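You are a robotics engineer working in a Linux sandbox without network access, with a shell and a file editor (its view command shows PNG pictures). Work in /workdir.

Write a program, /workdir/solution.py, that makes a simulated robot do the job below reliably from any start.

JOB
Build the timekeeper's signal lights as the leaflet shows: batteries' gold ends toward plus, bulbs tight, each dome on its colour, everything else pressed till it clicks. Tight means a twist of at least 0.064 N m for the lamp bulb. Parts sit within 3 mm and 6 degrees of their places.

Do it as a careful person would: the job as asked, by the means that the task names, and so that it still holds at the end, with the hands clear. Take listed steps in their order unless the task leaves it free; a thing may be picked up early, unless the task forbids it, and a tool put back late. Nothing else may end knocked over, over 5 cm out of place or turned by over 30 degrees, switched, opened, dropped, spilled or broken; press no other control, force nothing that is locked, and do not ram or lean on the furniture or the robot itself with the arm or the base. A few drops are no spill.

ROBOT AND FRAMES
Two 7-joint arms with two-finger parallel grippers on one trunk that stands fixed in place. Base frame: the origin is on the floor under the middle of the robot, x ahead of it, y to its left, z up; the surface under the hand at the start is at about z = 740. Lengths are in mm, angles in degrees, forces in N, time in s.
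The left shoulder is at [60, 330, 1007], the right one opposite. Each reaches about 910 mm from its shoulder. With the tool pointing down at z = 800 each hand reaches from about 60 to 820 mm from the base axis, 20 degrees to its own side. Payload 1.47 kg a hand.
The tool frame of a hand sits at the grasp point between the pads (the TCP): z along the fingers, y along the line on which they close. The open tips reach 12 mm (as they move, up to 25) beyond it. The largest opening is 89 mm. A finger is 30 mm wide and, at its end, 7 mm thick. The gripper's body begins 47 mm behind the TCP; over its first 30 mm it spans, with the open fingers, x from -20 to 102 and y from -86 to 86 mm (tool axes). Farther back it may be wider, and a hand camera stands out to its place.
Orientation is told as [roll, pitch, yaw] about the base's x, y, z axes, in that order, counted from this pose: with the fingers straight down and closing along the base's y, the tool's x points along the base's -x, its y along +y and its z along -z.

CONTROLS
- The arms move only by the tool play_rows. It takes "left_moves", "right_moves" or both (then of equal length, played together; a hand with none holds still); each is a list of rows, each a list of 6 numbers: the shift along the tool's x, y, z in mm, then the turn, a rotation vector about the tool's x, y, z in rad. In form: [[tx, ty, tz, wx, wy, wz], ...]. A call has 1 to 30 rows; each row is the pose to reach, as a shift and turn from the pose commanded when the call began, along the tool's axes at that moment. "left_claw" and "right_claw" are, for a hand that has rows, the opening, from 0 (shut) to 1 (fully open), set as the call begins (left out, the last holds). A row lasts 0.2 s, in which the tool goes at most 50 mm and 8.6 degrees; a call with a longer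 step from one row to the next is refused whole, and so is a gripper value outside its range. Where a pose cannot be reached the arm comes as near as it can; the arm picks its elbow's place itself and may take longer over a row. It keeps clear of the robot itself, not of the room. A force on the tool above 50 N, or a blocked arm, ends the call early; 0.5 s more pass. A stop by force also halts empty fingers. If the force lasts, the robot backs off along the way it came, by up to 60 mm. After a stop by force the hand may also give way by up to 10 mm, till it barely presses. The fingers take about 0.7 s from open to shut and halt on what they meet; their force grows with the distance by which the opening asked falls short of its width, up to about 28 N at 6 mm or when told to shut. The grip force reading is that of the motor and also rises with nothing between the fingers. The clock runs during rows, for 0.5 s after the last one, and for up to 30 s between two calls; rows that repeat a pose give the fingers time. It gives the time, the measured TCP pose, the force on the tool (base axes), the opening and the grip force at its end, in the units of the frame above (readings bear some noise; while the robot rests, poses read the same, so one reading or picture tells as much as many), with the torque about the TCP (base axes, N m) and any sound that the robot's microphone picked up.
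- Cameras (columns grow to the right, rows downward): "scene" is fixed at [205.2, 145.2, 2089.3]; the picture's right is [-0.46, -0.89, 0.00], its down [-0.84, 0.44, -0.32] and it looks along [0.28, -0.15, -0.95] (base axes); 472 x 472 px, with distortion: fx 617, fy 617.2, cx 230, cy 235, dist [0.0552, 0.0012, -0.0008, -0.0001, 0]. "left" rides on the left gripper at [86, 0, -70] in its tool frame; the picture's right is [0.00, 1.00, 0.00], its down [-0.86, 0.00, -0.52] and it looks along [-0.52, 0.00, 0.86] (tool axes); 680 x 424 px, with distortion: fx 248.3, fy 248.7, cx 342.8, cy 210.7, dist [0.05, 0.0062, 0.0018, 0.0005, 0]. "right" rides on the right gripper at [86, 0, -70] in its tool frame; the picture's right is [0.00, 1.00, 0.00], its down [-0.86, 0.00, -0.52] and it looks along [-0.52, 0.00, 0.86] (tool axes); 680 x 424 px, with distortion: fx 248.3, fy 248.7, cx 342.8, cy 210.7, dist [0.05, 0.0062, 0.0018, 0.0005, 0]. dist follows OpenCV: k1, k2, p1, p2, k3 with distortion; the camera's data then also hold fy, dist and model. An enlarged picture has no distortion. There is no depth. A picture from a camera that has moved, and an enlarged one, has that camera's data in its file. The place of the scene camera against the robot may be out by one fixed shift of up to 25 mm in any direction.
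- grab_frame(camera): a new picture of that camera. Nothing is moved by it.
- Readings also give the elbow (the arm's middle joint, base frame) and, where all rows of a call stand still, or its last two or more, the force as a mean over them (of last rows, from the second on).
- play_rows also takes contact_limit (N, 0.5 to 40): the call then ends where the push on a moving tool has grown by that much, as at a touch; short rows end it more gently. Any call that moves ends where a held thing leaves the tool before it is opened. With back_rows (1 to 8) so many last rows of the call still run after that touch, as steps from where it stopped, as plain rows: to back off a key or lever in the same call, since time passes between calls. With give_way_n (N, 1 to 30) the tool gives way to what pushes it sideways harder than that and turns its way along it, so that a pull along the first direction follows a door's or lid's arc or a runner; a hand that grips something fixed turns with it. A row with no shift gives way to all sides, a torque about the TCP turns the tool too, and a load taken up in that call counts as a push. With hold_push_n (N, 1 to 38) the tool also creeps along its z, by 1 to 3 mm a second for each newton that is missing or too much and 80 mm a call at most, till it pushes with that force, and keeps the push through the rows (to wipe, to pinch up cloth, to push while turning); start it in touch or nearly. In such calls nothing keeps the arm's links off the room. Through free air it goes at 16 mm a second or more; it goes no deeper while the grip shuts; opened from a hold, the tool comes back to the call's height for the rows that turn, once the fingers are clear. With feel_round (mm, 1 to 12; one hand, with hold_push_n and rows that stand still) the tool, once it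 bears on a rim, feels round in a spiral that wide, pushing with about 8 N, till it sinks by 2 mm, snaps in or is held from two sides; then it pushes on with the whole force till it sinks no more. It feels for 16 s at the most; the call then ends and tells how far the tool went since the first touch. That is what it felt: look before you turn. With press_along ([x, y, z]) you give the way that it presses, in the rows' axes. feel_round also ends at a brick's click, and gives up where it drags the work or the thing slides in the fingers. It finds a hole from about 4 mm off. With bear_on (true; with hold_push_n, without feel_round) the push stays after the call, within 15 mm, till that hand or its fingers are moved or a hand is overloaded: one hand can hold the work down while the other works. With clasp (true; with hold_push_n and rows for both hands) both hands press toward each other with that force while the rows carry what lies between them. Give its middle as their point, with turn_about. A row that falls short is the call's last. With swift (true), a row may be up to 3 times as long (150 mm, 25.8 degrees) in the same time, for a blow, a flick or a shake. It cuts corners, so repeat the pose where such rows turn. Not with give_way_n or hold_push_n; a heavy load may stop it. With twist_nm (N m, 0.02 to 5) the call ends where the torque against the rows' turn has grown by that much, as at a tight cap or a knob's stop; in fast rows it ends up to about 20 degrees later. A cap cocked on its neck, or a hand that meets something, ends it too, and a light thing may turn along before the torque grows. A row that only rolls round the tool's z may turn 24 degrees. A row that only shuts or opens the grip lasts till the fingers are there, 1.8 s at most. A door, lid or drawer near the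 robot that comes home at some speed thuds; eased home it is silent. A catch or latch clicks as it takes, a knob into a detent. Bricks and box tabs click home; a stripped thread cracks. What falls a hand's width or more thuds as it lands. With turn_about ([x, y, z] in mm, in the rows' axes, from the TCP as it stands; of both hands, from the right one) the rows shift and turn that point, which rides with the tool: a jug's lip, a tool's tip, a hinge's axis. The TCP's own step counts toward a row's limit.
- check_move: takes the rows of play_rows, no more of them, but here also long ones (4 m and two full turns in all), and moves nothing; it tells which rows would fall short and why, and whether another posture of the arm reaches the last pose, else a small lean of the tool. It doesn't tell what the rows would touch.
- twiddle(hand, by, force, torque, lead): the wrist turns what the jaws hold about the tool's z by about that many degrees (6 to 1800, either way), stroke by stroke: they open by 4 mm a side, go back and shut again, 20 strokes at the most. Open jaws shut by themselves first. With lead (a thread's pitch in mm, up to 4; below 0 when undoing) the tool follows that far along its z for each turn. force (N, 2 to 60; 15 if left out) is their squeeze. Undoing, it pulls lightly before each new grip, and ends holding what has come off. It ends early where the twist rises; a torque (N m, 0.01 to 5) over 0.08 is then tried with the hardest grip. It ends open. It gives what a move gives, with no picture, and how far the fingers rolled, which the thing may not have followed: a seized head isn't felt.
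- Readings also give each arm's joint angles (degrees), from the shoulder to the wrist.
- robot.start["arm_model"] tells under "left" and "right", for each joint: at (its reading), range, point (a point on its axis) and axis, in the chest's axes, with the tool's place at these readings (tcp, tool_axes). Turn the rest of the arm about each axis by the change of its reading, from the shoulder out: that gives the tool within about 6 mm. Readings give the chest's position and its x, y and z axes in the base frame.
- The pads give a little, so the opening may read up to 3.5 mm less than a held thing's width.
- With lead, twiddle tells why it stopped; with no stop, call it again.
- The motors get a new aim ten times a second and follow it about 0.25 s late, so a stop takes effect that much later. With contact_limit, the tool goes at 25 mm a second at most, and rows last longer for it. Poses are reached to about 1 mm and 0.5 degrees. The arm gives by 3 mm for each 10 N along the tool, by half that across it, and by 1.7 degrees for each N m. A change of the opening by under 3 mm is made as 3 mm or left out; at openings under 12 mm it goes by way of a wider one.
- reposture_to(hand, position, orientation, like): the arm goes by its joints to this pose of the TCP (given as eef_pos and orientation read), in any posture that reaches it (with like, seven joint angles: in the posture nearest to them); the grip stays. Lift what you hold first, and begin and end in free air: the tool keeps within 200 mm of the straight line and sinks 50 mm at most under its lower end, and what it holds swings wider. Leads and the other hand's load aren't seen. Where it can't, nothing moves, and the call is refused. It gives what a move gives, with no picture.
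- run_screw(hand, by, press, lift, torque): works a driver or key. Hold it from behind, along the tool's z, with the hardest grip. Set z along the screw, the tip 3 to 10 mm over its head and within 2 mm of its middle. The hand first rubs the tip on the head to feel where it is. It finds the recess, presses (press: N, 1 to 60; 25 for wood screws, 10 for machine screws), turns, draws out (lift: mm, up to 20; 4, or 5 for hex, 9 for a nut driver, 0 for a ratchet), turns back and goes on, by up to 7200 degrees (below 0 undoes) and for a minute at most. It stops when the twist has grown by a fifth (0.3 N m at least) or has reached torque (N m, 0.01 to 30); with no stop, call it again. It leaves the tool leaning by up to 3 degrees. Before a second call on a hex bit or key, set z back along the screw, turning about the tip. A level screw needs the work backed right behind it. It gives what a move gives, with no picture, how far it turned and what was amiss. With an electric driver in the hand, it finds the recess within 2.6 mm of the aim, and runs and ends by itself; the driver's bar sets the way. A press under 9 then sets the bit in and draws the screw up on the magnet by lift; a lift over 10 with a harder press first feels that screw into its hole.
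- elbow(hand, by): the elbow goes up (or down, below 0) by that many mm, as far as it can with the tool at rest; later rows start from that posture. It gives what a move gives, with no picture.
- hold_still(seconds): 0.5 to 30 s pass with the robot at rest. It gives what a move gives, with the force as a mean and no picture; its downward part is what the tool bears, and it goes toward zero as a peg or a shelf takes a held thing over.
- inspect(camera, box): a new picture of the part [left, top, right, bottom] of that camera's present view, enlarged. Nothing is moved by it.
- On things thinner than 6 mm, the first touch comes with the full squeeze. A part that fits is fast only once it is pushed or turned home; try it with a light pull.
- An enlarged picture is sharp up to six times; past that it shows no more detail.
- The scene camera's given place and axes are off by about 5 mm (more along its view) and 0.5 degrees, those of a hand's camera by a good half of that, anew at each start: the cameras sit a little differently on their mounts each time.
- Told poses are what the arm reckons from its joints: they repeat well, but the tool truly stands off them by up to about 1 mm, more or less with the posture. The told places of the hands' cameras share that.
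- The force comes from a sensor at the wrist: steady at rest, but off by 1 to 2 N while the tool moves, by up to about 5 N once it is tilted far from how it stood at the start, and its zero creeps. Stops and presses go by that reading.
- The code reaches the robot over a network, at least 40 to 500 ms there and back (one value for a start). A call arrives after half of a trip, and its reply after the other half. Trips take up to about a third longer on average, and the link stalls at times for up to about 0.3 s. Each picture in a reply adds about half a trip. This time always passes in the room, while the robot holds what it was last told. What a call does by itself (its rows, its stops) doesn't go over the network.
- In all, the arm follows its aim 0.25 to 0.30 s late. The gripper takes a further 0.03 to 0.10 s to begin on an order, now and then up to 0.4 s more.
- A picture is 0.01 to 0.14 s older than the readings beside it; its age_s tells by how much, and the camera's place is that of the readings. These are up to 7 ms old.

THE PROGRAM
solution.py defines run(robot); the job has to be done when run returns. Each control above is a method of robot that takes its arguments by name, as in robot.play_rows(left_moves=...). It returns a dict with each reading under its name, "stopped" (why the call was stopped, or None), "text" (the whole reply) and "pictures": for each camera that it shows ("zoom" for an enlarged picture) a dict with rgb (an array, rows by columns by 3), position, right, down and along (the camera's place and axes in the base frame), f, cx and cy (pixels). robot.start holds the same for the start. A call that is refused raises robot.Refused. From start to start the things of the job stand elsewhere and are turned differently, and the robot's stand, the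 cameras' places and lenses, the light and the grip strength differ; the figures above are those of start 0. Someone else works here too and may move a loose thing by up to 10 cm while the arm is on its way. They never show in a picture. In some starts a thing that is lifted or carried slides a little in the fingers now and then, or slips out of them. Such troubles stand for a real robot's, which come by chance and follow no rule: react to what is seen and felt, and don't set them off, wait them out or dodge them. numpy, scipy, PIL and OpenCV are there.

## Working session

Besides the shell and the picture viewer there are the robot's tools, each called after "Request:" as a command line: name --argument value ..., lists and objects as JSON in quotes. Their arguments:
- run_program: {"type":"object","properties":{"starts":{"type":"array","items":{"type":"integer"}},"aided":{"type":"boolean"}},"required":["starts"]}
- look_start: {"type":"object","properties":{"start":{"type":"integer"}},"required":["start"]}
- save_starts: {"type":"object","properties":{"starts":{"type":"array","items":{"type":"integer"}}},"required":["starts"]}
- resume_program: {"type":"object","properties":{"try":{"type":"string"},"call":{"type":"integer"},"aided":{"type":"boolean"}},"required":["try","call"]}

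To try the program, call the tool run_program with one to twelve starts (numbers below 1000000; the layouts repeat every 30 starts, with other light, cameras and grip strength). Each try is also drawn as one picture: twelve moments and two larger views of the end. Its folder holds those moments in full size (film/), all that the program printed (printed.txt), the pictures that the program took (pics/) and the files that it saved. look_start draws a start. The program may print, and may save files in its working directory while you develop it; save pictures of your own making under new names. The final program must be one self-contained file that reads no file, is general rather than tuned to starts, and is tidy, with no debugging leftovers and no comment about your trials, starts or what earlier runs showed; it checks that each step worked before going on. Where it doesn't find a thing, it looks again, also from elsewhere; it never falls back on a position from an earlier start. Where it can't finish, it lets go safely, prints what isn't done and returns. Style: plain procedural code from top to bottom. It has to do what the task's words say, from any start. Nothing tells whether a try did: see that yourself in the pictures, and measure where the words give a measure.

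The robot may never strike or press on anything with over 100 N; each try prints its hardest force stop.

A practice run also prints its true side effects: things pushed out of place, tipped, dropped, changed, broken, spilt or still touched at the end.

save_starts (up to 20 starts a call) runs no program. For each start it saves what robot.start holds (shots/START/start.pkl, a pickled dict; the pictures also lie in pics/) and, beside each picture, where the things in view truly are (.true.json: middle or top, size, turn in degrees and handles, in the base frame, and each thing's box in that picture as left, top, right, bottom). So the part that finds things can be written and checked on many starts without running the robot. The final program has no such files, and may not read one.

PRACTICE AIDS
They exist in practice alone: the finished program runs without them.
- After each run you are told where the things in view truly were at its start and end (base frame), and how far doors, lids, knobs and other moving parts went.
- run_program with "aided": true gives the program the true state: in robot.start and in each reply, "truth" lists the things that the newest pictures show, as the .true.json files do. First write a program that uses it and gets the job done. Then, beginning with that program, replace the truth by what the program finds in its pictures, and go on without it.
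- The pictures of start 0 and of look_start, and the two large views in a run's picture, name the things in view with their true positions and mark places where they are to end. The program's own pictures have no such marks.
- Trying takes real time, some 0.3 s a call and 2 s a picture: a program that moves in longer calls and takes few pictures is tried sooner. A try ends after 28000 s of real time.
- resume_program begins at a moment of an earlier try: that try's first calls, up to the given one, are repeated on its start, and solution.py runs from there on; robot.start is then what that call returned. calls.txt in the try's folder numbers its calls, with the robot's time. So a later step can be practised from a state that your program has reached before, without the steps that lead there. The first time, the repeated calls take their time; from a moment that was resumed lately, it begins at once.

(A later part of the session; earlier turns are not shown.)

```bash
cd /workdir; ls; wc -l src/*; cat dev/build.sh; cat dev/hook.py; ls runs | tail
```

```text
__pycache__
dev
pics
runs
shots
solution.py
src
start0
  140 src/10_core.py
  135 src/20_shapes.py
  143 src/30_motion.py
   83 src/40_camera.py
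  151 src/50_outline.py
   63 src/60_case.py
  159 src/70_find.py
  145 src/80_plan.py
  407 src/90_job.py
 1426 total
#!/bin/bash
# usage: build.sh [extra files]  -> solution.py
cd /workdir; cat src/[1-9]*.py "$@" > solution.py; python3 -m py_compile solution.py


# ======================= dev hook (not part of the final program)
import pickle, time, os, sys, copy, traceback
np.set_printoptions(precision=1, suppress=True, linewidth=200)
DEV = dict(n=0, truth=[], t0=time.time(), shots=[], step=0, clock=0)
_log = open('log.txt', 'w')
def LOG(*a):
    print(*a, file=_log, flush=True)
NAMES = {'battery': 'battery', 'cover': 'cover', 'cap': 'cap', 'reflector': 'reflector', 'bulb': 'bulb', 'dome': 'dome'}
def _true(part, pose):
    c = [t for t in DEV['truth'] if t['name'].split()[-1] == part['kind']]
    if not c: return None
    return min(c, key=lambda t: np.linalg.norm(pose[0] - t['centre']))
def _cmp(part, pose):
    t = _true(part, pose)
    return '' if t is None else 'est-true %s tilt %s' % (pose[0] - t['centre'], t.get('tilt'))
_call = call
def call(control, **a):
    who = [f.name for f in traceback.extract_stack()[:-1] if f.name[0] != '_' and f.name not in ('call', 'play', 'move', 'wrapped', 'run', 'carry_out')][-2:]
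    try:
        r = _call(control, **a)
    except link['robot'].Refused as e:
        DEV['n'] += 1; LOG('  #%d %s REFUSED %s' % (DEV['n'], control, str(e)[:150])); raise
    DEV['n'] += 1
    if r.get('truth') is not None and r.get('pictures'): DEV['truth'] = r['truth']
    DEV['clock'] = r.get('clock', DEV['clock'])
    if control != 'inspect':
        h = a.get('hand') or ('left' if 'left_moves' in a else 'right')
        extra = [l[:110] for l in r['text'].split('\n') if l.startswith(('heard', 'stopped', 'the ', 'fingers', 'strokes', 'stops')) or 'reach' in l]
        opts = {k: v for k, v in a.items() if k in ('hold_push_n', 'contact_limit', 'feel_round')}
        LOG('  #%d %.0fs %s %s %s %s F%s op %.1f %s %s' % (DEV['n'], DEV['clock'], '/'.join(who), control[:4], h[0], np.array(reading[h + '_eef_pos']), np.array(reading[h + '_ft_force']), reading[h + '_opening'], opts or '', extra or ''))
        if 'thud' in r['text'] or 'crack' in r['text'] or 'passed its limit' in r['text']: print('  [%d] %s %s' % (DEV['n'], who[-1], extra))
    return r
def _bare(v):
    return dict({k: v[k] for k in ('hand', 'told', 'tool', 'opening', 'f', 'centre', 'pose')}, png=cv2.imencode('.png', v['rgb'])[1])
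_enl = enlarged
def enlarged(hand, box):
    v = _enl(hand, box)
    who = [f.name for f in traceback.extract_stack()[:-1] if f.name not in ('wrapped', 'picture_of', 'part_picture')]
    pickle.dump(dict(view=_bare(v), who=who[-1], by=who[-2], n=DEV['n'], truth=DEV['truth'], held=held, parts=world['parts'], case=world['case'], part=DEV.get('part'), step=DEV['step']), open('v%04d.pkl' % DEV['n'], 'wb'))
    return v
def _wrap(name, before=None, after=None):
    f = globals()[name]
    def wrapped(*a, **k):
        b = before(*a, **k) if before else None
        r = f(*a, **k)
        if after: after(r, b, *a, **k)
        return r
    globals()[name] = wrapped
def _fit_after(r, b, views, part, pose, freedom, **k):
    LOG('    fit %s %s d%s rot %.1f edge %.2f seen %.2f %s' % (traceback.extract_stack()[-3].name, part['kind'], (r[0][0] - pose[0]) @ k.get('axes', np.eye(3)), angle_between(r[0][1][:, 2], pose[1][:, 2]), r[1], r[2], _cmp(part, r[0])))
_wrap('fit_part', None, _fit_after)
def _case_after(r, b, views):
    t = [t for t in DEV['truth'] if t['name'] == 'signal case']
    LOG('    case ok=%s d%s dyaw %.2f' % (r, (world['case'][0] - b[0])[:2], heading_of(b[1].T @ world['case'][1][:, 0])), (world['case'][0] - t[0]['centre'])[:2] if t else '')
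_wrap('update_case', lambda views: world['case'], _case_after)
def _plan_after(r, b, part, seat, relays=None):
    if relays is not None: LOG('  PLAN', part['kind'], part['pose'][0], 'cost %.0f' % r['cost'], r['hand'], 'to_seat', r['to_seat'], 'lean %.0f/%.0f' % (angle_between(r['take'][1][:, 2], -UP), angle_between(r['give'][1][:, 2], -UP)), r['goal'][0])
_wrap('plan_transfer', None, _plan_after)
_wrap('height_over', None, lambda r, b, hand, goal: LOG('    height over %.1f' % r))
_wrap('locate', lambda part: DEV.update(part=part))
_wrap('check_in_seat', lambda hand, part: DEV.update(part=part))
_wrap('chart_table', None, lambda r, b, views: LOG('  CHART', [(p['kind'][:3], p['pose'][0][:2].round().tolist(), round(p['score'], 2)) for p in world['parts'] if not p['seat']]))
_wrap('calibrate', None, lambda r, b, views: LOG('  CAL', len(views), mount))
def _step_before(kind, colour, spot):
    DEV['step'] = STEPS.index((kind, colour, spot))
    LOG('STEP', DEV['step'], kind, colour, 'call', DEV['n'], 'real %.0f' % (time.time() - DEV['t0']))
    pickle.dump(dict(world=world, held=held, aim=aim, arm=arm, mount=mount, reading=reading, working=link['working'], n=DEV['n'], lens={h: {k: link['lens'][h][k] for k in ('f', 'cx', 'cy', 'rgb')} for h in HANDS}), open('state%d.pkl' % DEV['step'], 'wb'))
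_wrap('carry_out', _step_before)
_print = print
def print(*a, **k):
    if 'file' not in k:
        _print('[%d/%d]' % (DEV['step'], DEV['n']), *a); _print('!!!', *a, file=_log, flush=True)
    else: _print(*a, **k)
_run = run
def run(robot):
    if 'RESUME' in globals():
        st = pickle.load(open('/workdir/runs/%s/state%d.pkl' % RESUME[:2], 'rb'))
        for k in ('world', 'held', 'aim', 'arm', 'mount', 'reading'): globals()[k].update(st[k])
        link.update(robot=robot, lens=st['lens'], working=st['working']); DEV['n'] = st['n']
        for step in STEPS[RESUME[1]:RESUME[2]]: carry_out(*step)
    else: _run(robot)
    print('end clock %.0f real %.0f' % (DEV['clock'], time.time() - DEV['t0']))
015_start22
015_start28
015_start29
015_start3
015_start34
015_start44
015_start8
015_start9
016_start0
016_start3
```

```bash
cd /workdir; cat src/10_core.py src/20_shapes.py src/30_motion.py
```

```text
"""Builds the timekeeper's signal lights in the order of the leaflet.

The hand cameras survey the table and are calibrated on the case's coloured rings. Each part is then
found by fitting its outline, taken with a planned grip, checked in the hand and put in its seat.
Lengths are in mm, angles in degrees and forces in N.
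"""
import itertools
import math

import cv2
import numpy as np
from scipy.optimize import least_squares
from scipy.spatial.transform import Rotation

HANDS = ("left", "right")
UP = np.array([0.0, 0.0, 1.0])
FINGERS_DOWN = np.diag([-1.0, 1.0, -1.0])
CAMERA_AT = np.array([86.0, 0.0, -70.0])
CAMERA_PITCH = 31.1
FULL_OPENING = 88.7
TABLE = 740.0
DECK = TABLE + 38.0

link = {}       # the robot
reading = {}    # its newest readings
aim = {}        # per hand, the pose last commanded
arm = {}        # per hand, the arm's joints with all angles at zero
mount = {}      # per hand, the correction of its camera's place
held = {}       # per hand, the part that it holds and that part's pose in the tool's frame
world = {"parts": [], "blocks": [], "case": None, "clicks": 0, "stale": False}


class Setback(Exception):
    """A step did not work out and may be tried again."""


# ---------------------------------------------------------------- geometry

def turn(axis, degrees):
    return Rotation.from_rotvec(np.multiply.outer(np.radians(degrees), np.asarray(axis, float))).as_matrix()


def unit(v):
    return v / np.maximum(np.linalg.norm(v, axis=-1, keepdims=True), 1e-9)


def heading_of(v):
    return math.degrees(math.atan2(v[1], v[0]))


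def angle_between(a, b):
    return np.degrees(np.arccos(np.clip(np.sum(unit(a) * unit(b), axis=-1), -1, 1)))


def rotation_between(A, B):
    return math.degrees(Rotation.from_matrix(A.T @ B).magnitude())


def tilted(heading, tilt):
    """Tool axes with the camera's side toward that heading and raised by that tilt."""
    return turn(UP, heading) @ turn([0, -1, 0], tilt) @ np.diag([1.0, -1.0, -1.0])


def compose(a, b):
    """Poses are pairs of a place and axes; b is given in the frame of a."""
    return a[0] + a[1] @ b[0], a[1] @ b[1]


def invert(a):
    return -a[1].T @ a[0], a[1].T


def place(pose, points):
    return pose[0] + np.asarray(points, float) @ pose[1].T


def raised(pose, height):
    return pose[0] + UP * height, pose[1]


# ---------------------------------------------------------------- kinematics

def read_arm(hand, start):
    model = start["arm_model"][hand]
    points, axes = np.array(model["point"], float), unit(np.array(model["axis"], float))
    tcp, tool = np.array(model["tcp"], float), np.array(model["tool_axes"], float).T
    for j in range(7):
        back = turn(axes[j], -model["at"][j])
        points[j + 1:] = (points[j + 1:] - points[j]) @ back.T + points[j]
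        axes[j + 1:] = axes[j + 1:] @ back.T
        tcp, tool = back @ (tcp - points[j]) + points[j], back @ tool
    chest = np.array(start["chest position"], float), np.array(start["chest axes"], float).T
    axes = axes @ chest[1].T
    low, high = np.array(model["range"], float).T + [[6], [-6]]
    low[3] = 26
    arm[hand] = dict(points=place(chest, points), axes=axes, tool=compose(chest, (tcp, tool)), low=low, high=high,
                     skew=np.array([np.cross(np.eye(3), a) for a in axes]))


def forward(hand, joints):
    """For rows of joint angles: the tool's places and axes, and the joints' places and axes."""
    model, angles = arm[hand], np.radians(joints)
    R, t = np.tile(np.eye(3), (len(angles), 1, 1)), np.zeros((len(angles), 3))
    points, axes = np.empty((2, len(angles), 7, 3))
    for j, skew in enumerate(model["skew"]):
        points[:, j], axes[:, j] = R @ model["points"][j] + t, R @ model["axes"][j]
        angle = angles[:, j, None, None]
        R = R @ (np.eye(3) + np.sin(angle) * skew + (1 - np.cos(angle)) * (skew @ skew))
        t = points[:, j] - R @ model["points"][j]
    return R @ model["tool"][0] + t, R @ model["tool"][1], points, axes


def inverse(hand, p, R, like=None):
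    """Joint angles for rows of tool poses, with the elbow up, and a cost that is infinite out of reach."""
    model = arm[hand]
    wrist = p - 200 * R[:, :, 2] - model["points"][0]
    joints = np.tile([0.0, 20, 0, 90, 0, 60, 0], (len(p), 1))
    joints[:, 0] = np.degrees(np.arctan2(wrist[:, 1], wrist[:, 0])) * model["axes"][0][2]
    if like is not None:
        joints[:, :6] = like[:6]
    for step in range(36):
        at, axes, points, spins = forward(hand, joints)
        error = np.hstack([(p - at) / 300, R[:, :, 2] - axes[:, :, 2]])
        J = np.concatenate([np.cross(spins, at[:, None] - points) / 300, np.cross(spins, axes[:, None, :, 2])], 2)
        J = J[:, :6].transpose(0, 2, 1)
        drift = -np.radians(joints[:, :6]) * [0, 0, 0.4, 0, 0.25, 0] * (step < 24 and like is None)
        damped = J @ J.transpose(0, 2, 1) + (2e-3 if step < 24 else 2e-4) * np.eye(6)
        rest = np.linalg.solve(damped, error[:, :, None] - J @ drift[:, :, None])
        change = drift + (J.transpose(0, 2, 1) @ rest)[:, :, 0]
        change *= np.minimum(1, 0.35 / np.maximum(np.abs(change).max(1, keepdims=True), 1e-9))
        joints[:, :6] = np.clip(joints[:, :6] + np.degrees(change), model["low"][:6], model["high"][:6])
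    at, axes, _, spins = forward(hand, joints)
    joints[:, 6] = np.degrees(np.arctan2(np.sum(np.cross(axes[:, :, 0], R[:, :, 0]) * spins[:, 6], 1),
                                         np.sum(axes[:, :, 0] * R[:, :, 0], 1)))
    miss = np.linalg.norm(p - at, axis=1) + 3 * angle_between(axes[:, :, 2], R[:, :, 2])
    size = np.abs(joints)
    cost = (np.maximum(45 - joints[:, 3], 0) * 0.6 + np.maximum(joints[:, 3] - 148, 0) * 1.5
            + np.maximum(size[:, 6] - 130, 0) * 0.4 + np.maximum(size[:, 4] - 45, 0) * 0.3 + size[:, 2] * 0.1)
    usable = (miss < 0.7) & (size[:, 6] < model["high"][6]) & (size[:, 4] < 110) & (joints[:, 3] < 166)
    return joints, np.where(usable, cost, np.inf)


# ---------------------------------------------------------------- shapes and clearances

def lathe(*profile):
    """Points of a turned body from pairs of height and radius."""
    angles = np.radians(np.arange(0, 360, 7.5))
    return np.array([[r * math.cos(a), r * math.sin(a), z] for z, r in profile for a in angles])


def lattice(xs, ys, zs):
    return np.array([[x, y, z] for x in xs for y in ys for z in zs], float)


# Each kind of part, about its middle, with z toward its top (a battery's: toward its gold end):
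# the outlines by which it shows (each made of convex pieces), half its size, the height at which it is gripped,
# how far past that the finger tips may reach (best first), and how it can rest (a tilt and its middle's height).
KINDS = {
    "battery": dict(outlines=[[lathe((-25, 12), (-24.2, 12.8), (22.6, 12.8), (23.4, 12))]],
                    half=(12.8, 12.8, 25), grip=0, over=(8, 5.5, 3.5), rests=[(90, 12.8), (0, 25)]),
    "cover": dict(outlines=[[lattice((-61.1, 61.1), (-20.3, 20.3), heights)] for heights in ((-16.4, 16.4), [16.4])],
                  half=(61.3, 20.4, 16.4), grip=0, over=(6.5, 2, -3), rests=[(0, 16.4)]),
    "cap": dict(outlines=[[lathe((-9.7, 15.9), (6.2, 15.9), (9.7, 13))]],
                half=(15.9, 15.9, 9.7), grip=0, over=(5, 2, -1), rests=[(0, 9.7)]),
    "reflector": dict(outlines=[[lathe((8, 20.5))]],
                      half=(20.5, 20.5, 8), grip=0, over=(-0.5, -2, 2), rests=[(0, 8)]),
    "bulb": dict(outlines=[[lathe((25.8, 0), (25, 5.6), (22, 10.6), (18, 13.3), (13, 14.1), (8, 14.1), (2, 12.6), (-5, 8.2)),
                            lathe((-5, 8.2), (-11.2, 7.5)), lathe((-11.2, 5.6), (-23.2, 5.4), (-24.2, 3))]],
                 half=(14.1, 14.1, 26), grip=11, over=(9, 6.5, 4.5), rests=[(76, 11.6)]),
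    "dome": dict(outlines=[[lathe((-33.5, 26.8), (17.8, 26.7), (25, 23.7), (30, 17.4), (32.3, 11.3), (33.5, 0))]],
                 half=(26.9, 26.9, 33.5), grip=0, over=(12, 8, 4), rests=[(90, 26.8), (0, 33.5)]),
}

# Places on the case, in its own frame: the origin lies under its middle on the floor.
SOCKETS = {"green": (-82.0, 34.7), "amber": (0.0, 34.7), "red": (82.0, 34.7)}
CELLS = ((-77.2, -43.3), (-22.5, -43.3))
BAY = (-49.9, -43.3)
STEM = (74.3, -43.3)

# The leaflet's steps: each part's kind and colour, and where its middle sits in the end.
STEPS = ([("battery", "red and gold", (x, y, DECK + 15)) for x, y in CELLS]
         + [("cover", "white", (*BAY, DECK + 17)), ("cap", "white", (*STEM, DECK + 14))]
         + [("reflector", "metal", (x, y, DECK + 8)) for x, y in SOCKETS.values()]
         + [("bulb", "grey", (x, y, DECK + 31)) for x, y in SOCKETS.values()]
         + [("dome", colour, (x, y, DECK + 33.5)) for colour, (x, y) in SOCKETS.items()])


def block(pose, half, turned=False):
    """An obstacle: a box, or a cylinder about its z axis."""
    return pose[0], pose[1], np.array(half, float), turned


def part_blocks(part):
    pose, kind = part["pose"], part["kind"]
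    if kind == "bulb":
        return [block((place(pose, [0, 0, 11]), pose[1]), (13.5, 13.5, 13.5), True),
                block((place(pose, [0, 0, -13]), pose[1]), (8, 8, 13), True)]
    return [block(pose, KINDS[kind]["half"], kind != "cover")]


def case_blocks():
    def standing(x, y, half_x, half_y, top, turned=False):
        middle = place(world["case"], [x, y, (TABLE + top) / 2])
        return block((middle, world["case"][1]), (half_x, half_y, (top - TABLE) / 2), turned)

    blocks = [standing(0, 0, 130, 78, DECK), standing(*STEM, 5, 5, DECK + 16, True)]
    for x, y in SOCKETS.values():
        blocks += [standing(x, y, 10.3, 10.3, DECK + 20, True), standing(x, y, 23.5, 23.5, DECK + 5, True)]
    for x, y in CELLS:
        for end in (-1, 1):
            blocks += [standing(x + 21 * end, y, 3, 16.4, DECK + 12), standing(x + 27 * end, y, 1.5, 9, DECK + 19)]
    return blocks


def obstacles(without=None):
    """Everything known to stand on the table."""
    blocks = world["blocks"] + (case_blocks() if world["case"] else [])
    carried = [part for part, _ in held.values()]
    for part in world["parts"]:
        if part["pose"] is not None and not any(part is other for other in carried + [without]):
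            blocks += part_blocks(part)
    return blocks


def distance_to(points, blocks):
    """How far each point is from the table and the blocks; below zero within them."""
    gap = points[..., 2] - TABLE
    flat = points.reshape(-1, 3)
    low, high = flat.min(0) - 40, flat.max(0) + 40
    for middle, axes, half, turned in blocks:
        extent = np.abs(axes) @ half
        if (middle + extent < low).any() or (middle - extent > high).any():
            continue
        x, y, z = np.moveaxis(np.abs((points - middle) @ axes), -1, 0)
        sides = [np.hypot(x, y) - half[0], z - half[2]] if turned else [x - half[0], y - half[1], z - half[2]]
        outside = np.sqrt(sum(np.maximum(side, 0) ** 2 for side in sides))
        gap = np.minimum(gap, outside + np.minimum(np.max(sides, 0), 0))
    return gap


def tip_length(opening):
    """How far the finger tips reach beyond the TCP."""
    return math.sqrt(55 ** 2 - (35.5 - (FULL_OPENING - opening) / 2) ** 2) - 30


def hand_pieces(opening):
    """The hand as convex pieces in the tool's frame: two pads, then the parts behind them."""
    tip, inner = tip_length(opening), opening / 2
    pads, links = [], []
    for side in (-1, 1):
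        pads.append(np.vstack([lattice((-15, -7.5, 0, 7.5, 15), (inner, inner + 7), (tip, tip - 9, tip - 22, tip - 38)),
                               lattice((-7, 7), [inner + 12], (tip - 9, tip - 22))]) * [1, side, 1])
        links.append(np.vstack([lattice((-14, 14), (inner - 2, inner + 14, inner + 27), (tip - 40, tip - 56)),
                                lattice((-10, 10), [inner + 42], (tip - 70, tip - 85)),
                                lattice((-14, 14), (12, 40), [-62])]) * [1, side, 1])
    body = np.vstack([lattice((-20, 0, 20), (-45, -22, 0, 22, 45), [-47]),
                      lattice((-30, 30), (-50, 0, 50), (-85, -120)), lattice((-48,), (-20, 0, 20), (-85, -125)),
                      lathe((-155, 42), (-200, 45), (-250, 60))[::6]])
    camera = lattice((70, 87, 104), (-14, 14), (-60, -78, -96))
    return pads + links + [body, camera]


def clearance(p, R, points, blocks):
    """For rows of tool poses, the least distance of points that ride with the tool from the blocks."""
    return distance_to(p[:, None] + points @ R.transpose(0, 2, 1), blocks).min(1)


def riding_points(hand):
    """Points all over a hand and what it holds."""
    points = hand_pieces(reading[hand + "_opening"])
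    if hand in held:
        part, pose = held[hand]
        half = np.array(KINDS[part["kind"]]["half"])
        points.append(place(pose, lattice((-1, 0, 1), (-1, 0, 1), (-1, 0, 1)) * half))
    return np.vstack(points)


# ---------------------------------------------------------------- moving

def call(control, **arguments):
    reply = getattr(link["robot"], control)(**arguments)
    reading.update({name: value for name, value in reply.items() if name.startswith(HANDS)})
    heard = str(reply.get("heard") or "")
    world["clicks"] += "snap" in heard or "click" in heard
    return reply


def tool_pose(hand):
    axes = Rotation.from_euler("xyz", reading[hand + "_orientation"], degrees=True).as_matrix() @ FINGERS_DOWN
    return np.array(reading[hand + "_eef_pos"], float), axes


def is_at(hand, pose, within=3.0):
    p, R = tool_pose(hand)
    return np.linalg.norm(p - pose[0]) < within and rotation_between(R, pose[1]) < within


def play(hand, poses, opening=None, **options):
    """Plays tool poses as rows and keeps track of the commanded pose. Tells why it stopped, or None."""
    back = invert(aim[hand])
    rows = [np.r_[p, Rotation.from_matrix(R).as_rotvec()].tolist() for p, R in (compose(back, x) for x in poses)]
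    if opening is not None:
        options[hand + "_claw"] = float(np.clip(opening / FULL_OPENING, 0, 1))
    reply = call("play_rows", **{hand + "_moves": rows}, **options)
    aim[hand] = poses[-1]
    if reply["stopped"] or "hold_push_n" in options or "out of reach" in reply["text"]:
        aim[hand] = tool_pose(hand)
    return reply["stopped"]


def move(hand, pose, step=40.0, rest=1, **options):
    """Moves the tool in a straight line."""
    p, R = aim[hand]
    spin = Rotation.from_matrix(R.T @ pose[1]).as_rotvec()
    count = math.ceil(max(min(np.linalg.norm(pose[0] - p) / step, 24), math.degrees(np.linalg.norm(spin)) / 7, 1))
    poses = [(p + (pose[0] - p) * s, R @ Rotation.from_rotvec(spin * s).as_matrix())
             for s in np.arange(1, count + 1) / count]
    return play(hand, poses + poses[-1:] * rest, **options)


def set_opening(hand, opening):
    if abs(opening - reading[hand + "_opening"]) > 2:
        play(hand, [aim[hand]] * 3, opening)


def reposture(hand, pose, joints):
    """Goes to a pose by the joints. Tells whether the robot found a way."""
    angles = Rotation.from_matrix(pose[1] @ FINGERS_DOWN).as_euler("xyz", degrees=True)
    try:
        reply = call("reposture_to", hand=hand, position=pose[0].tolist(), orientation=angles.tolist(),
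                     like=joints.tolist())
    except link["robot"].Refused:
        return False
    aim[hand] = pose
    if reply["stopped"] or not is_at(hand, pose, 10):
        aim[hand] = tool_pose(hand)
        raise Setback("the arm stopped on its way: %s" % reply["stopped"])
    return True


def route(hand, goal, goal_joints):
    """Three legs of joint angles (up, across, down), no higher than it takes to keep clear of what stands about."""
    ends = [tool_pose(hand), goal]
    blocks, points = obstacles(), riding_points(hand)
    best = None
    for height in (0, 860, 900, 950, 1000, 1050):
        stops = [np.array(reading[hand + "_joint angles"], float)] * 2 + [goal_joints] * 2
        for via, (p, R) in enumerate(ends, 1):
            if height > p[2]:
                inward = (arm[hand]["points"][0] - p) * [1, 1, 0]
                pull = np.clip(np.linalg.norm(inward) - 640, 0, 0.35 * (height - p[2]))
                above = p + UP * (height - p[2]) + unit(inward) * pull
                roll = stops[via][6]
                stops[via] = inverse(hand, above[None], R[None], stops[via])[0][0]
                stops[via][6] = np.clip(roll + (stops[via][6] - roll + 180) % 360 - 180, -172, 172)
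        legs = [np.linspace(a, b, int(np.abs(b - a).max() * 2) + 1) for a, b in zip(stops, stops[1:])]
        gaps = []
        for leg in legs:
            p, R, joints, _ = forward(hand, np.vstack([leg[::4], leg[-1]]))
            forearm = np.linspace(joints[:, 3], joints[:, 5], 5, axis=1)
            gaps.append(np.minimum(clearance(p, R, points, blocks), distance_to(forearm, blocks).min(1) - 60))
        spare = min(gaps[0].min() - min(gaps[0][0] - 3, 20), gaps[1].min() - 26, gaps[2].min() - min(gaps[2][-1] - 3, 20))
        if best is None or spare > best[0]:
            best = spare, legs
        if spare >= 0:
            break
    return best[1]


def follow(hand, poses):
    """Plays a dense path of tool poses in the longest rows allowed."""
    rows = [aim[hand]]
    for pose, following in zip(poses, poses[1:]):
        if np.linalg.norm(following[0] - rows[-1][0]) > 44 or rotation_between(following[1], rows[-1][1]) > 7.8:
            rows.append(pose)
    rows = rows[1:] + poses[-1:] * 2
    for first in range(0, len(rows), 21):
        batch = rows[first:first + 21]
        stopped = play(hand, batch)
        if stopped:
            raise Setback("the arm stopped on its way: " + stopped)
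        if not is_at(hand, batch[-1], 10):
            aim[hand] = tool_pose(hand)
            if not reposture(hand, batch[-1], inverse(hand, batch[-1][0][None], batch[-1][1][None])[0][0]):
                raise Setback("the arm fell short on its way")


def travel(hand, goal):
    """Takes the tool through free air to a pose, with the other arm out of the way."""
    if link["working"] not in (None, hand):
        park(link["working"])
    link["working"] = hand
    joints, cost = inverse(hand, goal[0][None], goal[1][None])
    if not np.isfinite(cost[0]):
        raise Setback("a pose is out of reach")
    if not is_at(hand, aim[hand], 1.5):
        aim[hand] = tool_pose(hand)
    legs = route(hand, goal, joints[0])
    for number, leg in enumerate(legs):
        if len(leg) < 3:
            continue
        p, R, _, _ = forward(hand, leg)
        poses = list(zip(p, R))
        if number == 2 or (number == 1 and len(legs[2]) < 3):
            poses[-1] = goal
        off_line = np.linalg.norm(np.cross(p - p[0], unit(p[-1] - p[0])), axis=1).max()
        plain = off_line < 150 and p[:, 2].min() > min(p[0, 2], p[-1, 2]) - 35
        if not (number == 1 and plain and reposture(hand, poses[-1], leg[-1])):
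            follow(hand, poses)
    if aim[hand] is not goal or not is_at(hand, goal, 1.0):
        move(hand, goal)


def park(hand):
    side = 1 if hand == "left" else -1
    link["working"] = hand
    travel(hand, (np.array([400.0, 480.0 * side, 980.0]), tilted(20 * side, 10)))
    link["working"] = None
```

```bash
cd /workdir; cat src/40_camera.py src/50_outline.py src/60_case.py
```

```text
# ---------------------------------------------------------------- cameras

def corrected(view, correction):
    """The view with its camera shifted and turned on its mount (mm and degrees, in the tool's axes)."""
    axes = view["tool"][1]
    spin = Rotation.from_rotvec(axes @ np.radians(correction[3:])).as_matrix()
    return dict(view, pose=(view["told"][0] + axes @ correction[:3], spin @ view["told"][1]))


def project(view, points):
    seen = (np.asarray(points, float) - view["pose"][0]) @ view["pose"][1]
    return seen[..., :2] / np.maximum(seen[..., 2:], 1) * view["f"] + view["centre"]


def on_level(view, pixels, height):
    """Where the rays through these pixels meet a level plane."""
    flat = (np.asarray(pixels, float) - view["centre"]) / view["f"]
    rays = np.concatenate([flat, np.ones_like(flat[..., :1])], -1) @ view["pose"][1].T
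    return view["pose"][0] + rays * (height - view["pose"][0][2]) / np.minimum(rays[..., 2:], -1e-3)


def as_view(hand, picture):
    told = np.array(picture["position"], float), np.array([picture[k] for k in ("right", "down", "along")], float).T
    view = dict(hand=hand, rgb=np.asarray(picture["rgb"], np.uint8), told=told, tool=tool_pose(hand),
                opening=reading[hand + "_opening"], f=picture["f"], centre=np.array([picture["cx"], picture["cy"]]))
    return corrected(view, mount[hand])


def enlarged(hand, box):
    return as_view(hand, call("inspect", camera=hand, box=[int(x) for x in box])["pictures"]["zoom"])


def picture_of(hand, points, margin):
    """An enlarged picture that takes in these points and a margin round them."""
    lens = link["lens"][hand]
    pitch = math.radians(CAMERA_PITCH)
    axes = np.array([[0, 1, 0], [-math.cos(pitch), 0, -math.sin(pitch)], [-math.sin(pitch), 0, math.cos(pitch)]]).T
    view = dict(pose=compose(tool_pose(hand), (CAMERA_AT, axes)), f=lens["f"], centre=np.array([lens["cx"], lens["cy"]]))
    points = np.reshape(points, (-1, 3))
    pixels = project(view, points)
    size = np.array(lens["rgb"].shape[1::-1], float)
    spread = np.ptp(pixels, axis=0) + 2 * margin * view["f"] / np.linalg.norm(points.mean(0) - view["pose"][0])
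    half = size / 2 * np.clip((spread / size).max(), 0.2, 1)
    middle = np.clip((pixels.min(0) + pixels.max(0)) / 2, half, size - half)
    return enlarged(hand, np.r_[middle - half, middle + half])


def viewing_pose(target, axes, distance):
    """Where a tool with these axes has the target in the clear upper part of its picture."""
    sight = math.radians(CAMERA_PITCH - 12)
    return target - axes @ (CAMERA_AT + distance * np.array([-math.sin(sight), 0, math.cos(sight)])), axes


def go_to_view(target, hands=HANDS, distance=200.0, headings=range(0, 360, 30), slants=(0, 12, -12, 24, 36), part=None):
    """Brings a hand's camera above a place, with a free line of sight. Tells which hand."""
    trials = [(heading, slant, distance + more) for heading in headings for slant in slants for more in (0, 40, 90)]
    poses = [viewing_pose(target, tilted(heading, CAMERA_PITCH - 12 + slant), far) for heading, slant, far in trials]
    p, R = (np.array(x) for x in zip(*poses))
    sight = unit(p + R @ CAMERA_AT - target)[:, None] * np.arange(30, 160, 15)[:, None] + target
    hidden = np.maximum(22 - distance_to(sight, obstacles(part)).min(1), 0)
    wanted = np.array([abs(slant) * 0.7 + (far - distance) * 0.15 for _, slant, far in trials]) + hidden * 2
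    costs = []
    for hand in hands:
        joints, cost = inverse(hand, p, R)
        cost[clearance(p, R, riding_points(hand), obstacles()) < 18] = np.inf
        costs.append(cost + wanted + 0.04 * np.abs(joints - reading[hand + "_joint angles"]).sum(1)
                     + 12 * (link.get("working") not in (None, hand)))
    which, best = np.unravel_index(np.argmin(costs), np.shape(costs))
    if not np.isfinite(costs[which][best]):
        raise Setback("no place to look from")
    travel(hands[which], poses[best])
    return hands[which]


def begin(robot):
    link.update(robot=robot, lens=robot.start["pictures"], working=None)
    reading.update({name: value for name, value in robot.start.items() if name.startswith(HANDS)})
    for hand in HANDS:
        read_arm(hand, robot.start)
        aim[hand] = tool_pose(hand)
        mount[hand] = np.zeros(6)


# ---------------------------------------------------------------- colours and outlines

def ramp(values, low, high):
    return np.clip((values - low) / (high - low), 0, 1)


def likeness(view, colour):
    """Per pixel, from 0 to 1, how much it looks like that colour."""
    if "tones" not in view:
        r, g, b = np.log(cv2.GaussianBlur(view["rgb"].astype(np.float32), (0, 0), 0.8) + 12).transpose(2, 0, 1)
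        view["tones"] = dict(redness=r - g, blueness=b - g, light=(r + g + b) / 3)
    tones = view["tones"]
    if colour not in tones:
        red, blue, light = tones["redness"], tones["blueness"], tones["light"]
        rules = {
            "green": lambda: ramp(-red, 0.36, 0.56),
            "red": lambda: ramp(red, 0.12, 0.35) * ramp(red + 1.2 * blue, 0.08, 0.28),
            "amber": lambda: ramp(-red - blue, 0.12, 0.3) * ramp(red, -0.12, 0) * ramp(-blue, 0.2, 0.36),
            "red and gold": lambda: np.maximum(likeness(view, "red"), likeness(view, "amber")),
            "grey": lambda: ramp(red + blue, -0.26, -0.1) * ramp(-np.abs(red - blue), -0.3, -0.16),
            "white": lambda: likeness(view, "grey") * ramp(light, 4.2, 4.9),
            "metal": lambda: ramp(red + blue, -0.34, -0.06) * ramp(red - blue, -0.3, -0.1),
            "blue": lambda: ramp(blue - red, 0.2, 0.3) * ramp(blue, 0.04, 0.12),
            "wood": lambda: ramp(red, 0.08, 0.16) * ramp(-blue, 0.04, 0.12) * ramp(-np.abs(red + blue), -0.26, -0.18),
            "table": lambda: ramp(-red - blue, 0.12, 0.2) * ramp(-np.abs(red + 0.24), -0.22, -0.15),
            "ring": lambda: ramp(np.maximum(red, 0) - blue, -0.1, 0.3),
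        }
        tones[colour] = rules[colour]()
    return tones[colour]


def sample(image, pixels):
    """The image's values at these pixels, and zero outside it."""
    pixels = np.asarray(pixels, np.float32)
    grid = pixels.reshape(len(pixels), -1, 2)
    values = cv2.remap(image, grid, None, cv2.INTER_LINEAR, borderMode=cv2.BORDER_CONSTANT, borderValue=0)
    return values.reshape(pixels.shape[:-1] + image.shape[2:])


def silhouette(view, pose, pieces):
    mask = np.zeros(view["rgb"].shape[:2], np.float32)
    for piece in pieces:
        corners = np.clip(project(view, place(pose, piece)), -5000, 5000)
        cv2.fillConvexPoly(mask, cv2.convexHull(np.round(corners).astype(np.int32)), 1)
    return mask


def unhidden(view):
    """1 where the picture shows the room, 0 where it shows the fingers or ends."""
    if "unhidden" not in view:
        mask = 1 - silhouette(view, view["tool"], hand_pieces(view["opening"])[:4])
        view["unhidden"] = cv2.erode(mask, np.ones((7, 7)), borderType=cv2.BORDER_CONSTANT, borderValue=0)
    return view["unhidden"]


def outline(view, pose, pieces, count=90):
    """Points of a body (in its own frame) that make up its outline, with their outward normals in the picture."""
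    hulls, found = [], []
    for piece in pieces:
        pixels = project(view, place(pose, piece))
        order = cv2.convexHull(pixels.astype(np.float32), returnPoints=False)[:, 0]
        sides = pixels[np.roll(order, -1)] - pixels[order]
        hulls.append((piece[order], pixels[order], unit(sides[:, ::-1] * [1, -1]), np.linalg.norm(sides, axis=1)))
    spacing = sum(hull[3].sum() for hull in hulls) / count
    for hull in hulls:
        corners, _, normals, lengths = hull
        run = np.r_[0, np.cumsum(lengths)]
        at = np.arange(spacing / 2, run[-1], spacing)
        side = np.searchsorted(run, at) - 1
        share = ((at - run[side]) / lengths[side])[:, None]
        points = corners[side] * (1 - share) + corners[(side + 1) % len(corners)] * share
        pixels, free = project(view, place(pose, points)), np.ones(len(at), bool)
        for other in hulls:
            if other is not hull:
                free &= np.sum((pixels[:, None] - other[1]) * other[2], 2).max(1) > 1
        found.append((points[free], normals[side][free]))
    return [np.vstack(x) for x in zip(*found)]


def find_edges(view, pose, pieces, colour, reach, count=90):
    """Looks across a body's outline, that many mm each way, for the edge where its colour ends.

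    Gives the outline's points that can be seen, their normals, the pixels of the edges,
    the edges' weights from 0 to 1, and the picture's mm per pixel.
    """
    points, normals = outline(view, pose, pieces, count)
    pixels = project(view, place(pose, points))
    scale = (place(pose, points.mean(0)) - view["pose"][0]) @ view["pose"][1][:, 2] / view["f"]
    seen = sample(unhidden(view), pixels) > 0.99
    points, normals, pixels = points[seen], normals[seen], pixels[seen]
    if not len(points) or scale <= 0:
        return points[:0], normals[:0], pixels[:0], np.zeros(0), 1.0
    wing = max(4, int(2.4 / scale))
    last = max(3, int(2 * reach / scale))
    offsets = np.arange(-last - wing, last + wing + 1) / 2
    lines = pixels[:, None] + offsets[:, None] * normals[:, None]
    if "smooth" not in view:
        view["smooth"] = cv2.GaussianBlur(view["rgb"].astype(np.float32), (0, 0), 0.8)
    rgb, like = sample(view["smooth"], lines), sample(likeness(view, colour), lines)
    at = np.arange(wing, wing + 2 * last + 1)
    sums = np.cumsum(like, 1)
    step = (sums[:, at - 1] - sums[:, at - wing] - sums[:, at + wing] + sums[:, at + 1]) / (wing - 1)
    sharp = np.linalg.norm(rgb[:, at + 2] - rgb[:, at - 2], axis=2)
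    strength = (np.clip(step, 0, 1) + 0.04) * sharp * sample(unhidden(view), lines[:, at + wing])
    best = np.argmax(np.sqrt(strength) * (1 - 0.4 * (offsets[at] * 2 / last) ** 2), 1)
    near = (np.abs(at - wing - best[:, None]) <= 3) * strength ** 2 + 1e-9
    shift = (near * offsets[at]).sum(1) / near.sum(1)
    weights = ramp(strength[np.arange(len(best)), best], 0.6, 4)
    return points, normals, pixels + normals * shift[:, None], weights, scale


def nudged(pose, change, axes):
    """A pose shifted along and turned about these axes, by three lengths and three angles."""
    return pose[0] + axes @ change[:3], Rotation.from_rotvec(axes @ np.radians(change[3:])).as_matrix() @ pose[1]


def fit_outline(views, pose, pieces, colour, freedom, reaches=(6, 4, 2.5, 1.5, 1.2), axes=np.eye(3)):
    """Moves a body, by about its freedom in six ways, till its outline lies on the edges in the pictures.

    Gives its pose, the share of the visible outline that lies on edges, and the share that is visible.
    """
    change, freedom = np.zeros(6), np.array(freedom, float)
    for reach in reaches:
        now = nudged(pose, change, axes)
        rows, misses, weights = [], [], []
        for view in views:
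            points, normals, edges, weight, scale = find_edges(view, now, pieces, colour, reach)
            along = [np.sum((edges - project(view, place(nudged(pose, change + step, axes), points))) * normals, 1)
                     for step in np.vstack([np.zeros(6), np.eye(6) * 0.1])]
            misses.append(along[0] * scale)
            rows.append((along[0] - along[1:]).T * scale * 10)
            weights.append(weight)
        J, miss, weight = np.vstack(rows), np.concatenate(misses), np.concatenate(weights)
        if len(miss) < 8:
            return pose, 0.0, 0.0
        step = np.zeros(6)
        for _ in range(4):
            trust = 2 * weight / (1 + ((miss - J @ step) / (reach * 0.3)) ** 2) ** 2
            step = np.linalg.solve(J.T @ (J * trust[:, None]) + np.diag(freedom ** -2),
                                   J.T @ (trust * miss) - change * freedom ** -2)
        change += step
    on_edge = weight * ramp(-np.abs(miss - J @ step), -0.6 - scale * 0.8, -0.3 - scale * 0.4)
    return nudged(pose, change, axes), on_edge.mean(), len(miss) / sum(len(outline(view, now, pieces)[0]) for view in views)


def fit_part(views, part, pose, freedom, **options):
    """Fits a part by whichever of its outlines shows best."""
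    return max((fit_outline(views, pose, pieces, part["colour"], freedom, **options)
                for pieces in KINDS[part["kind"]]["outlines"]), key=lambda fit: fit[1])


# ---------------------------------------------------------------- finding the case

RINGS = [lathe((DECK, 31.7)) + [x, y, 0] for x, y in SOCKETS.values()]
CHART = np.stack(np.meshgrid(np.arange(150.0, 1050, 2), np.arange(-700.0, 700, 2), indexing="ij"), -1)


def charted(view, image, height):
    """A picture's values on a level plane over the table, in cells of 2 mm."""
    pixels = project(view, np.dstack([CHART, np.full(CHART.shape[:2], height)]))
    return sample(image * unhidden(view), pixels)


def ring_kernel(inner, outer):
    radius = np.hypot(*np.mgrid[-40:41:2, -40:41:2])
    band = ((radius >= inner) & (radius <= outer)).astype(np.float32)
    return band / band.sum()


def find_case(views):
    """The case's rough pose, from where its three coloured rings line up; None if they do nowhere."""
    kernel = ring_kernel(27.5, 32) - ring_kernel(13, 24) * 0.7 - ring_kernel(35, 39) * 0.7
    scores = {colour: np.max([cv2.filter2D(charted(view, likeness(view, colour), DECK), -1, kernel) for view in views], 0)
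              for colour in SOCKETS}
    best = 0.6, None
    for yaw in range(0, 360, 2):
        axes, total = turn(UP, yaw), 0
        for colour, (x, y) in SOCKETS.items():
            shift = np.round(axes[:2, :2] @ [x, y] / 2).astype(int)
            total = total + np.roll(scores[colour], -shift, (0, 1))
        if total.max() > best[0]:
            best = total.max(), (np.r_[CHART[np.unravel_index(total.argmax(), total.shape)], 0], axes)
    return best[1]


def fit_case(views, pose, reaches=(4, 2.5, 1.5, 1.2)):
    return fit_outline(views, pose, RINGS, "ring", (20, 20, 0.01, 0.001, 0.001, 5), reaches)


def calibrate(views):
    """Corrects the places of the hands' cameras so that all these views agree on the rings."""
    sightings = []
    for view in views:
        pose, _, _ = fit_outline([view], world["case"], RINGS, "ring", (20, 20, 5, 0.001, 0.001, 5), (9, 6, 4, 2.5, 1.5))
        sightings.append((view,) + find_edges(view, pose, RINGS, "ring", 1.2, 150))

    def unpack(x):
        return nudged(world["case"], np.r_[x[:2], 0, 0, 0, x[2]], np.eye(3)), dict(zip(HANDS, x[4:16].reshape(2, 6)))

    def misses(x):
        case, mounts = unpack(x)
        rows = [x[4:16] / np.tile([3, 3, 3, 0.35, 0.35, 0.35], 2), x[3:4] / 0.3, x[16:] / 0.3]
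        for (view, points, normals, edges, weights, scale), slack in zip(sightings, x[16:].reshape(-1, 3)):
            pixels = project(corrected(view, mounts[view["hand"]]), place(case, points) + slack)
            miss = np.sum((edges - pixels) * normals, 1) * scale - x[3]
            rows.append(weights * np.arctan(miss / 1.5) * 4)
        return np.concatenate(rows)

    fit = least_squares(misses, np.zeros(16 + 3 * len(views)), loss="soft_l1", f_scale=2)
    world["case"], mounts = unpack(fit.x)
    mount.update(mounts)
    return fit
```

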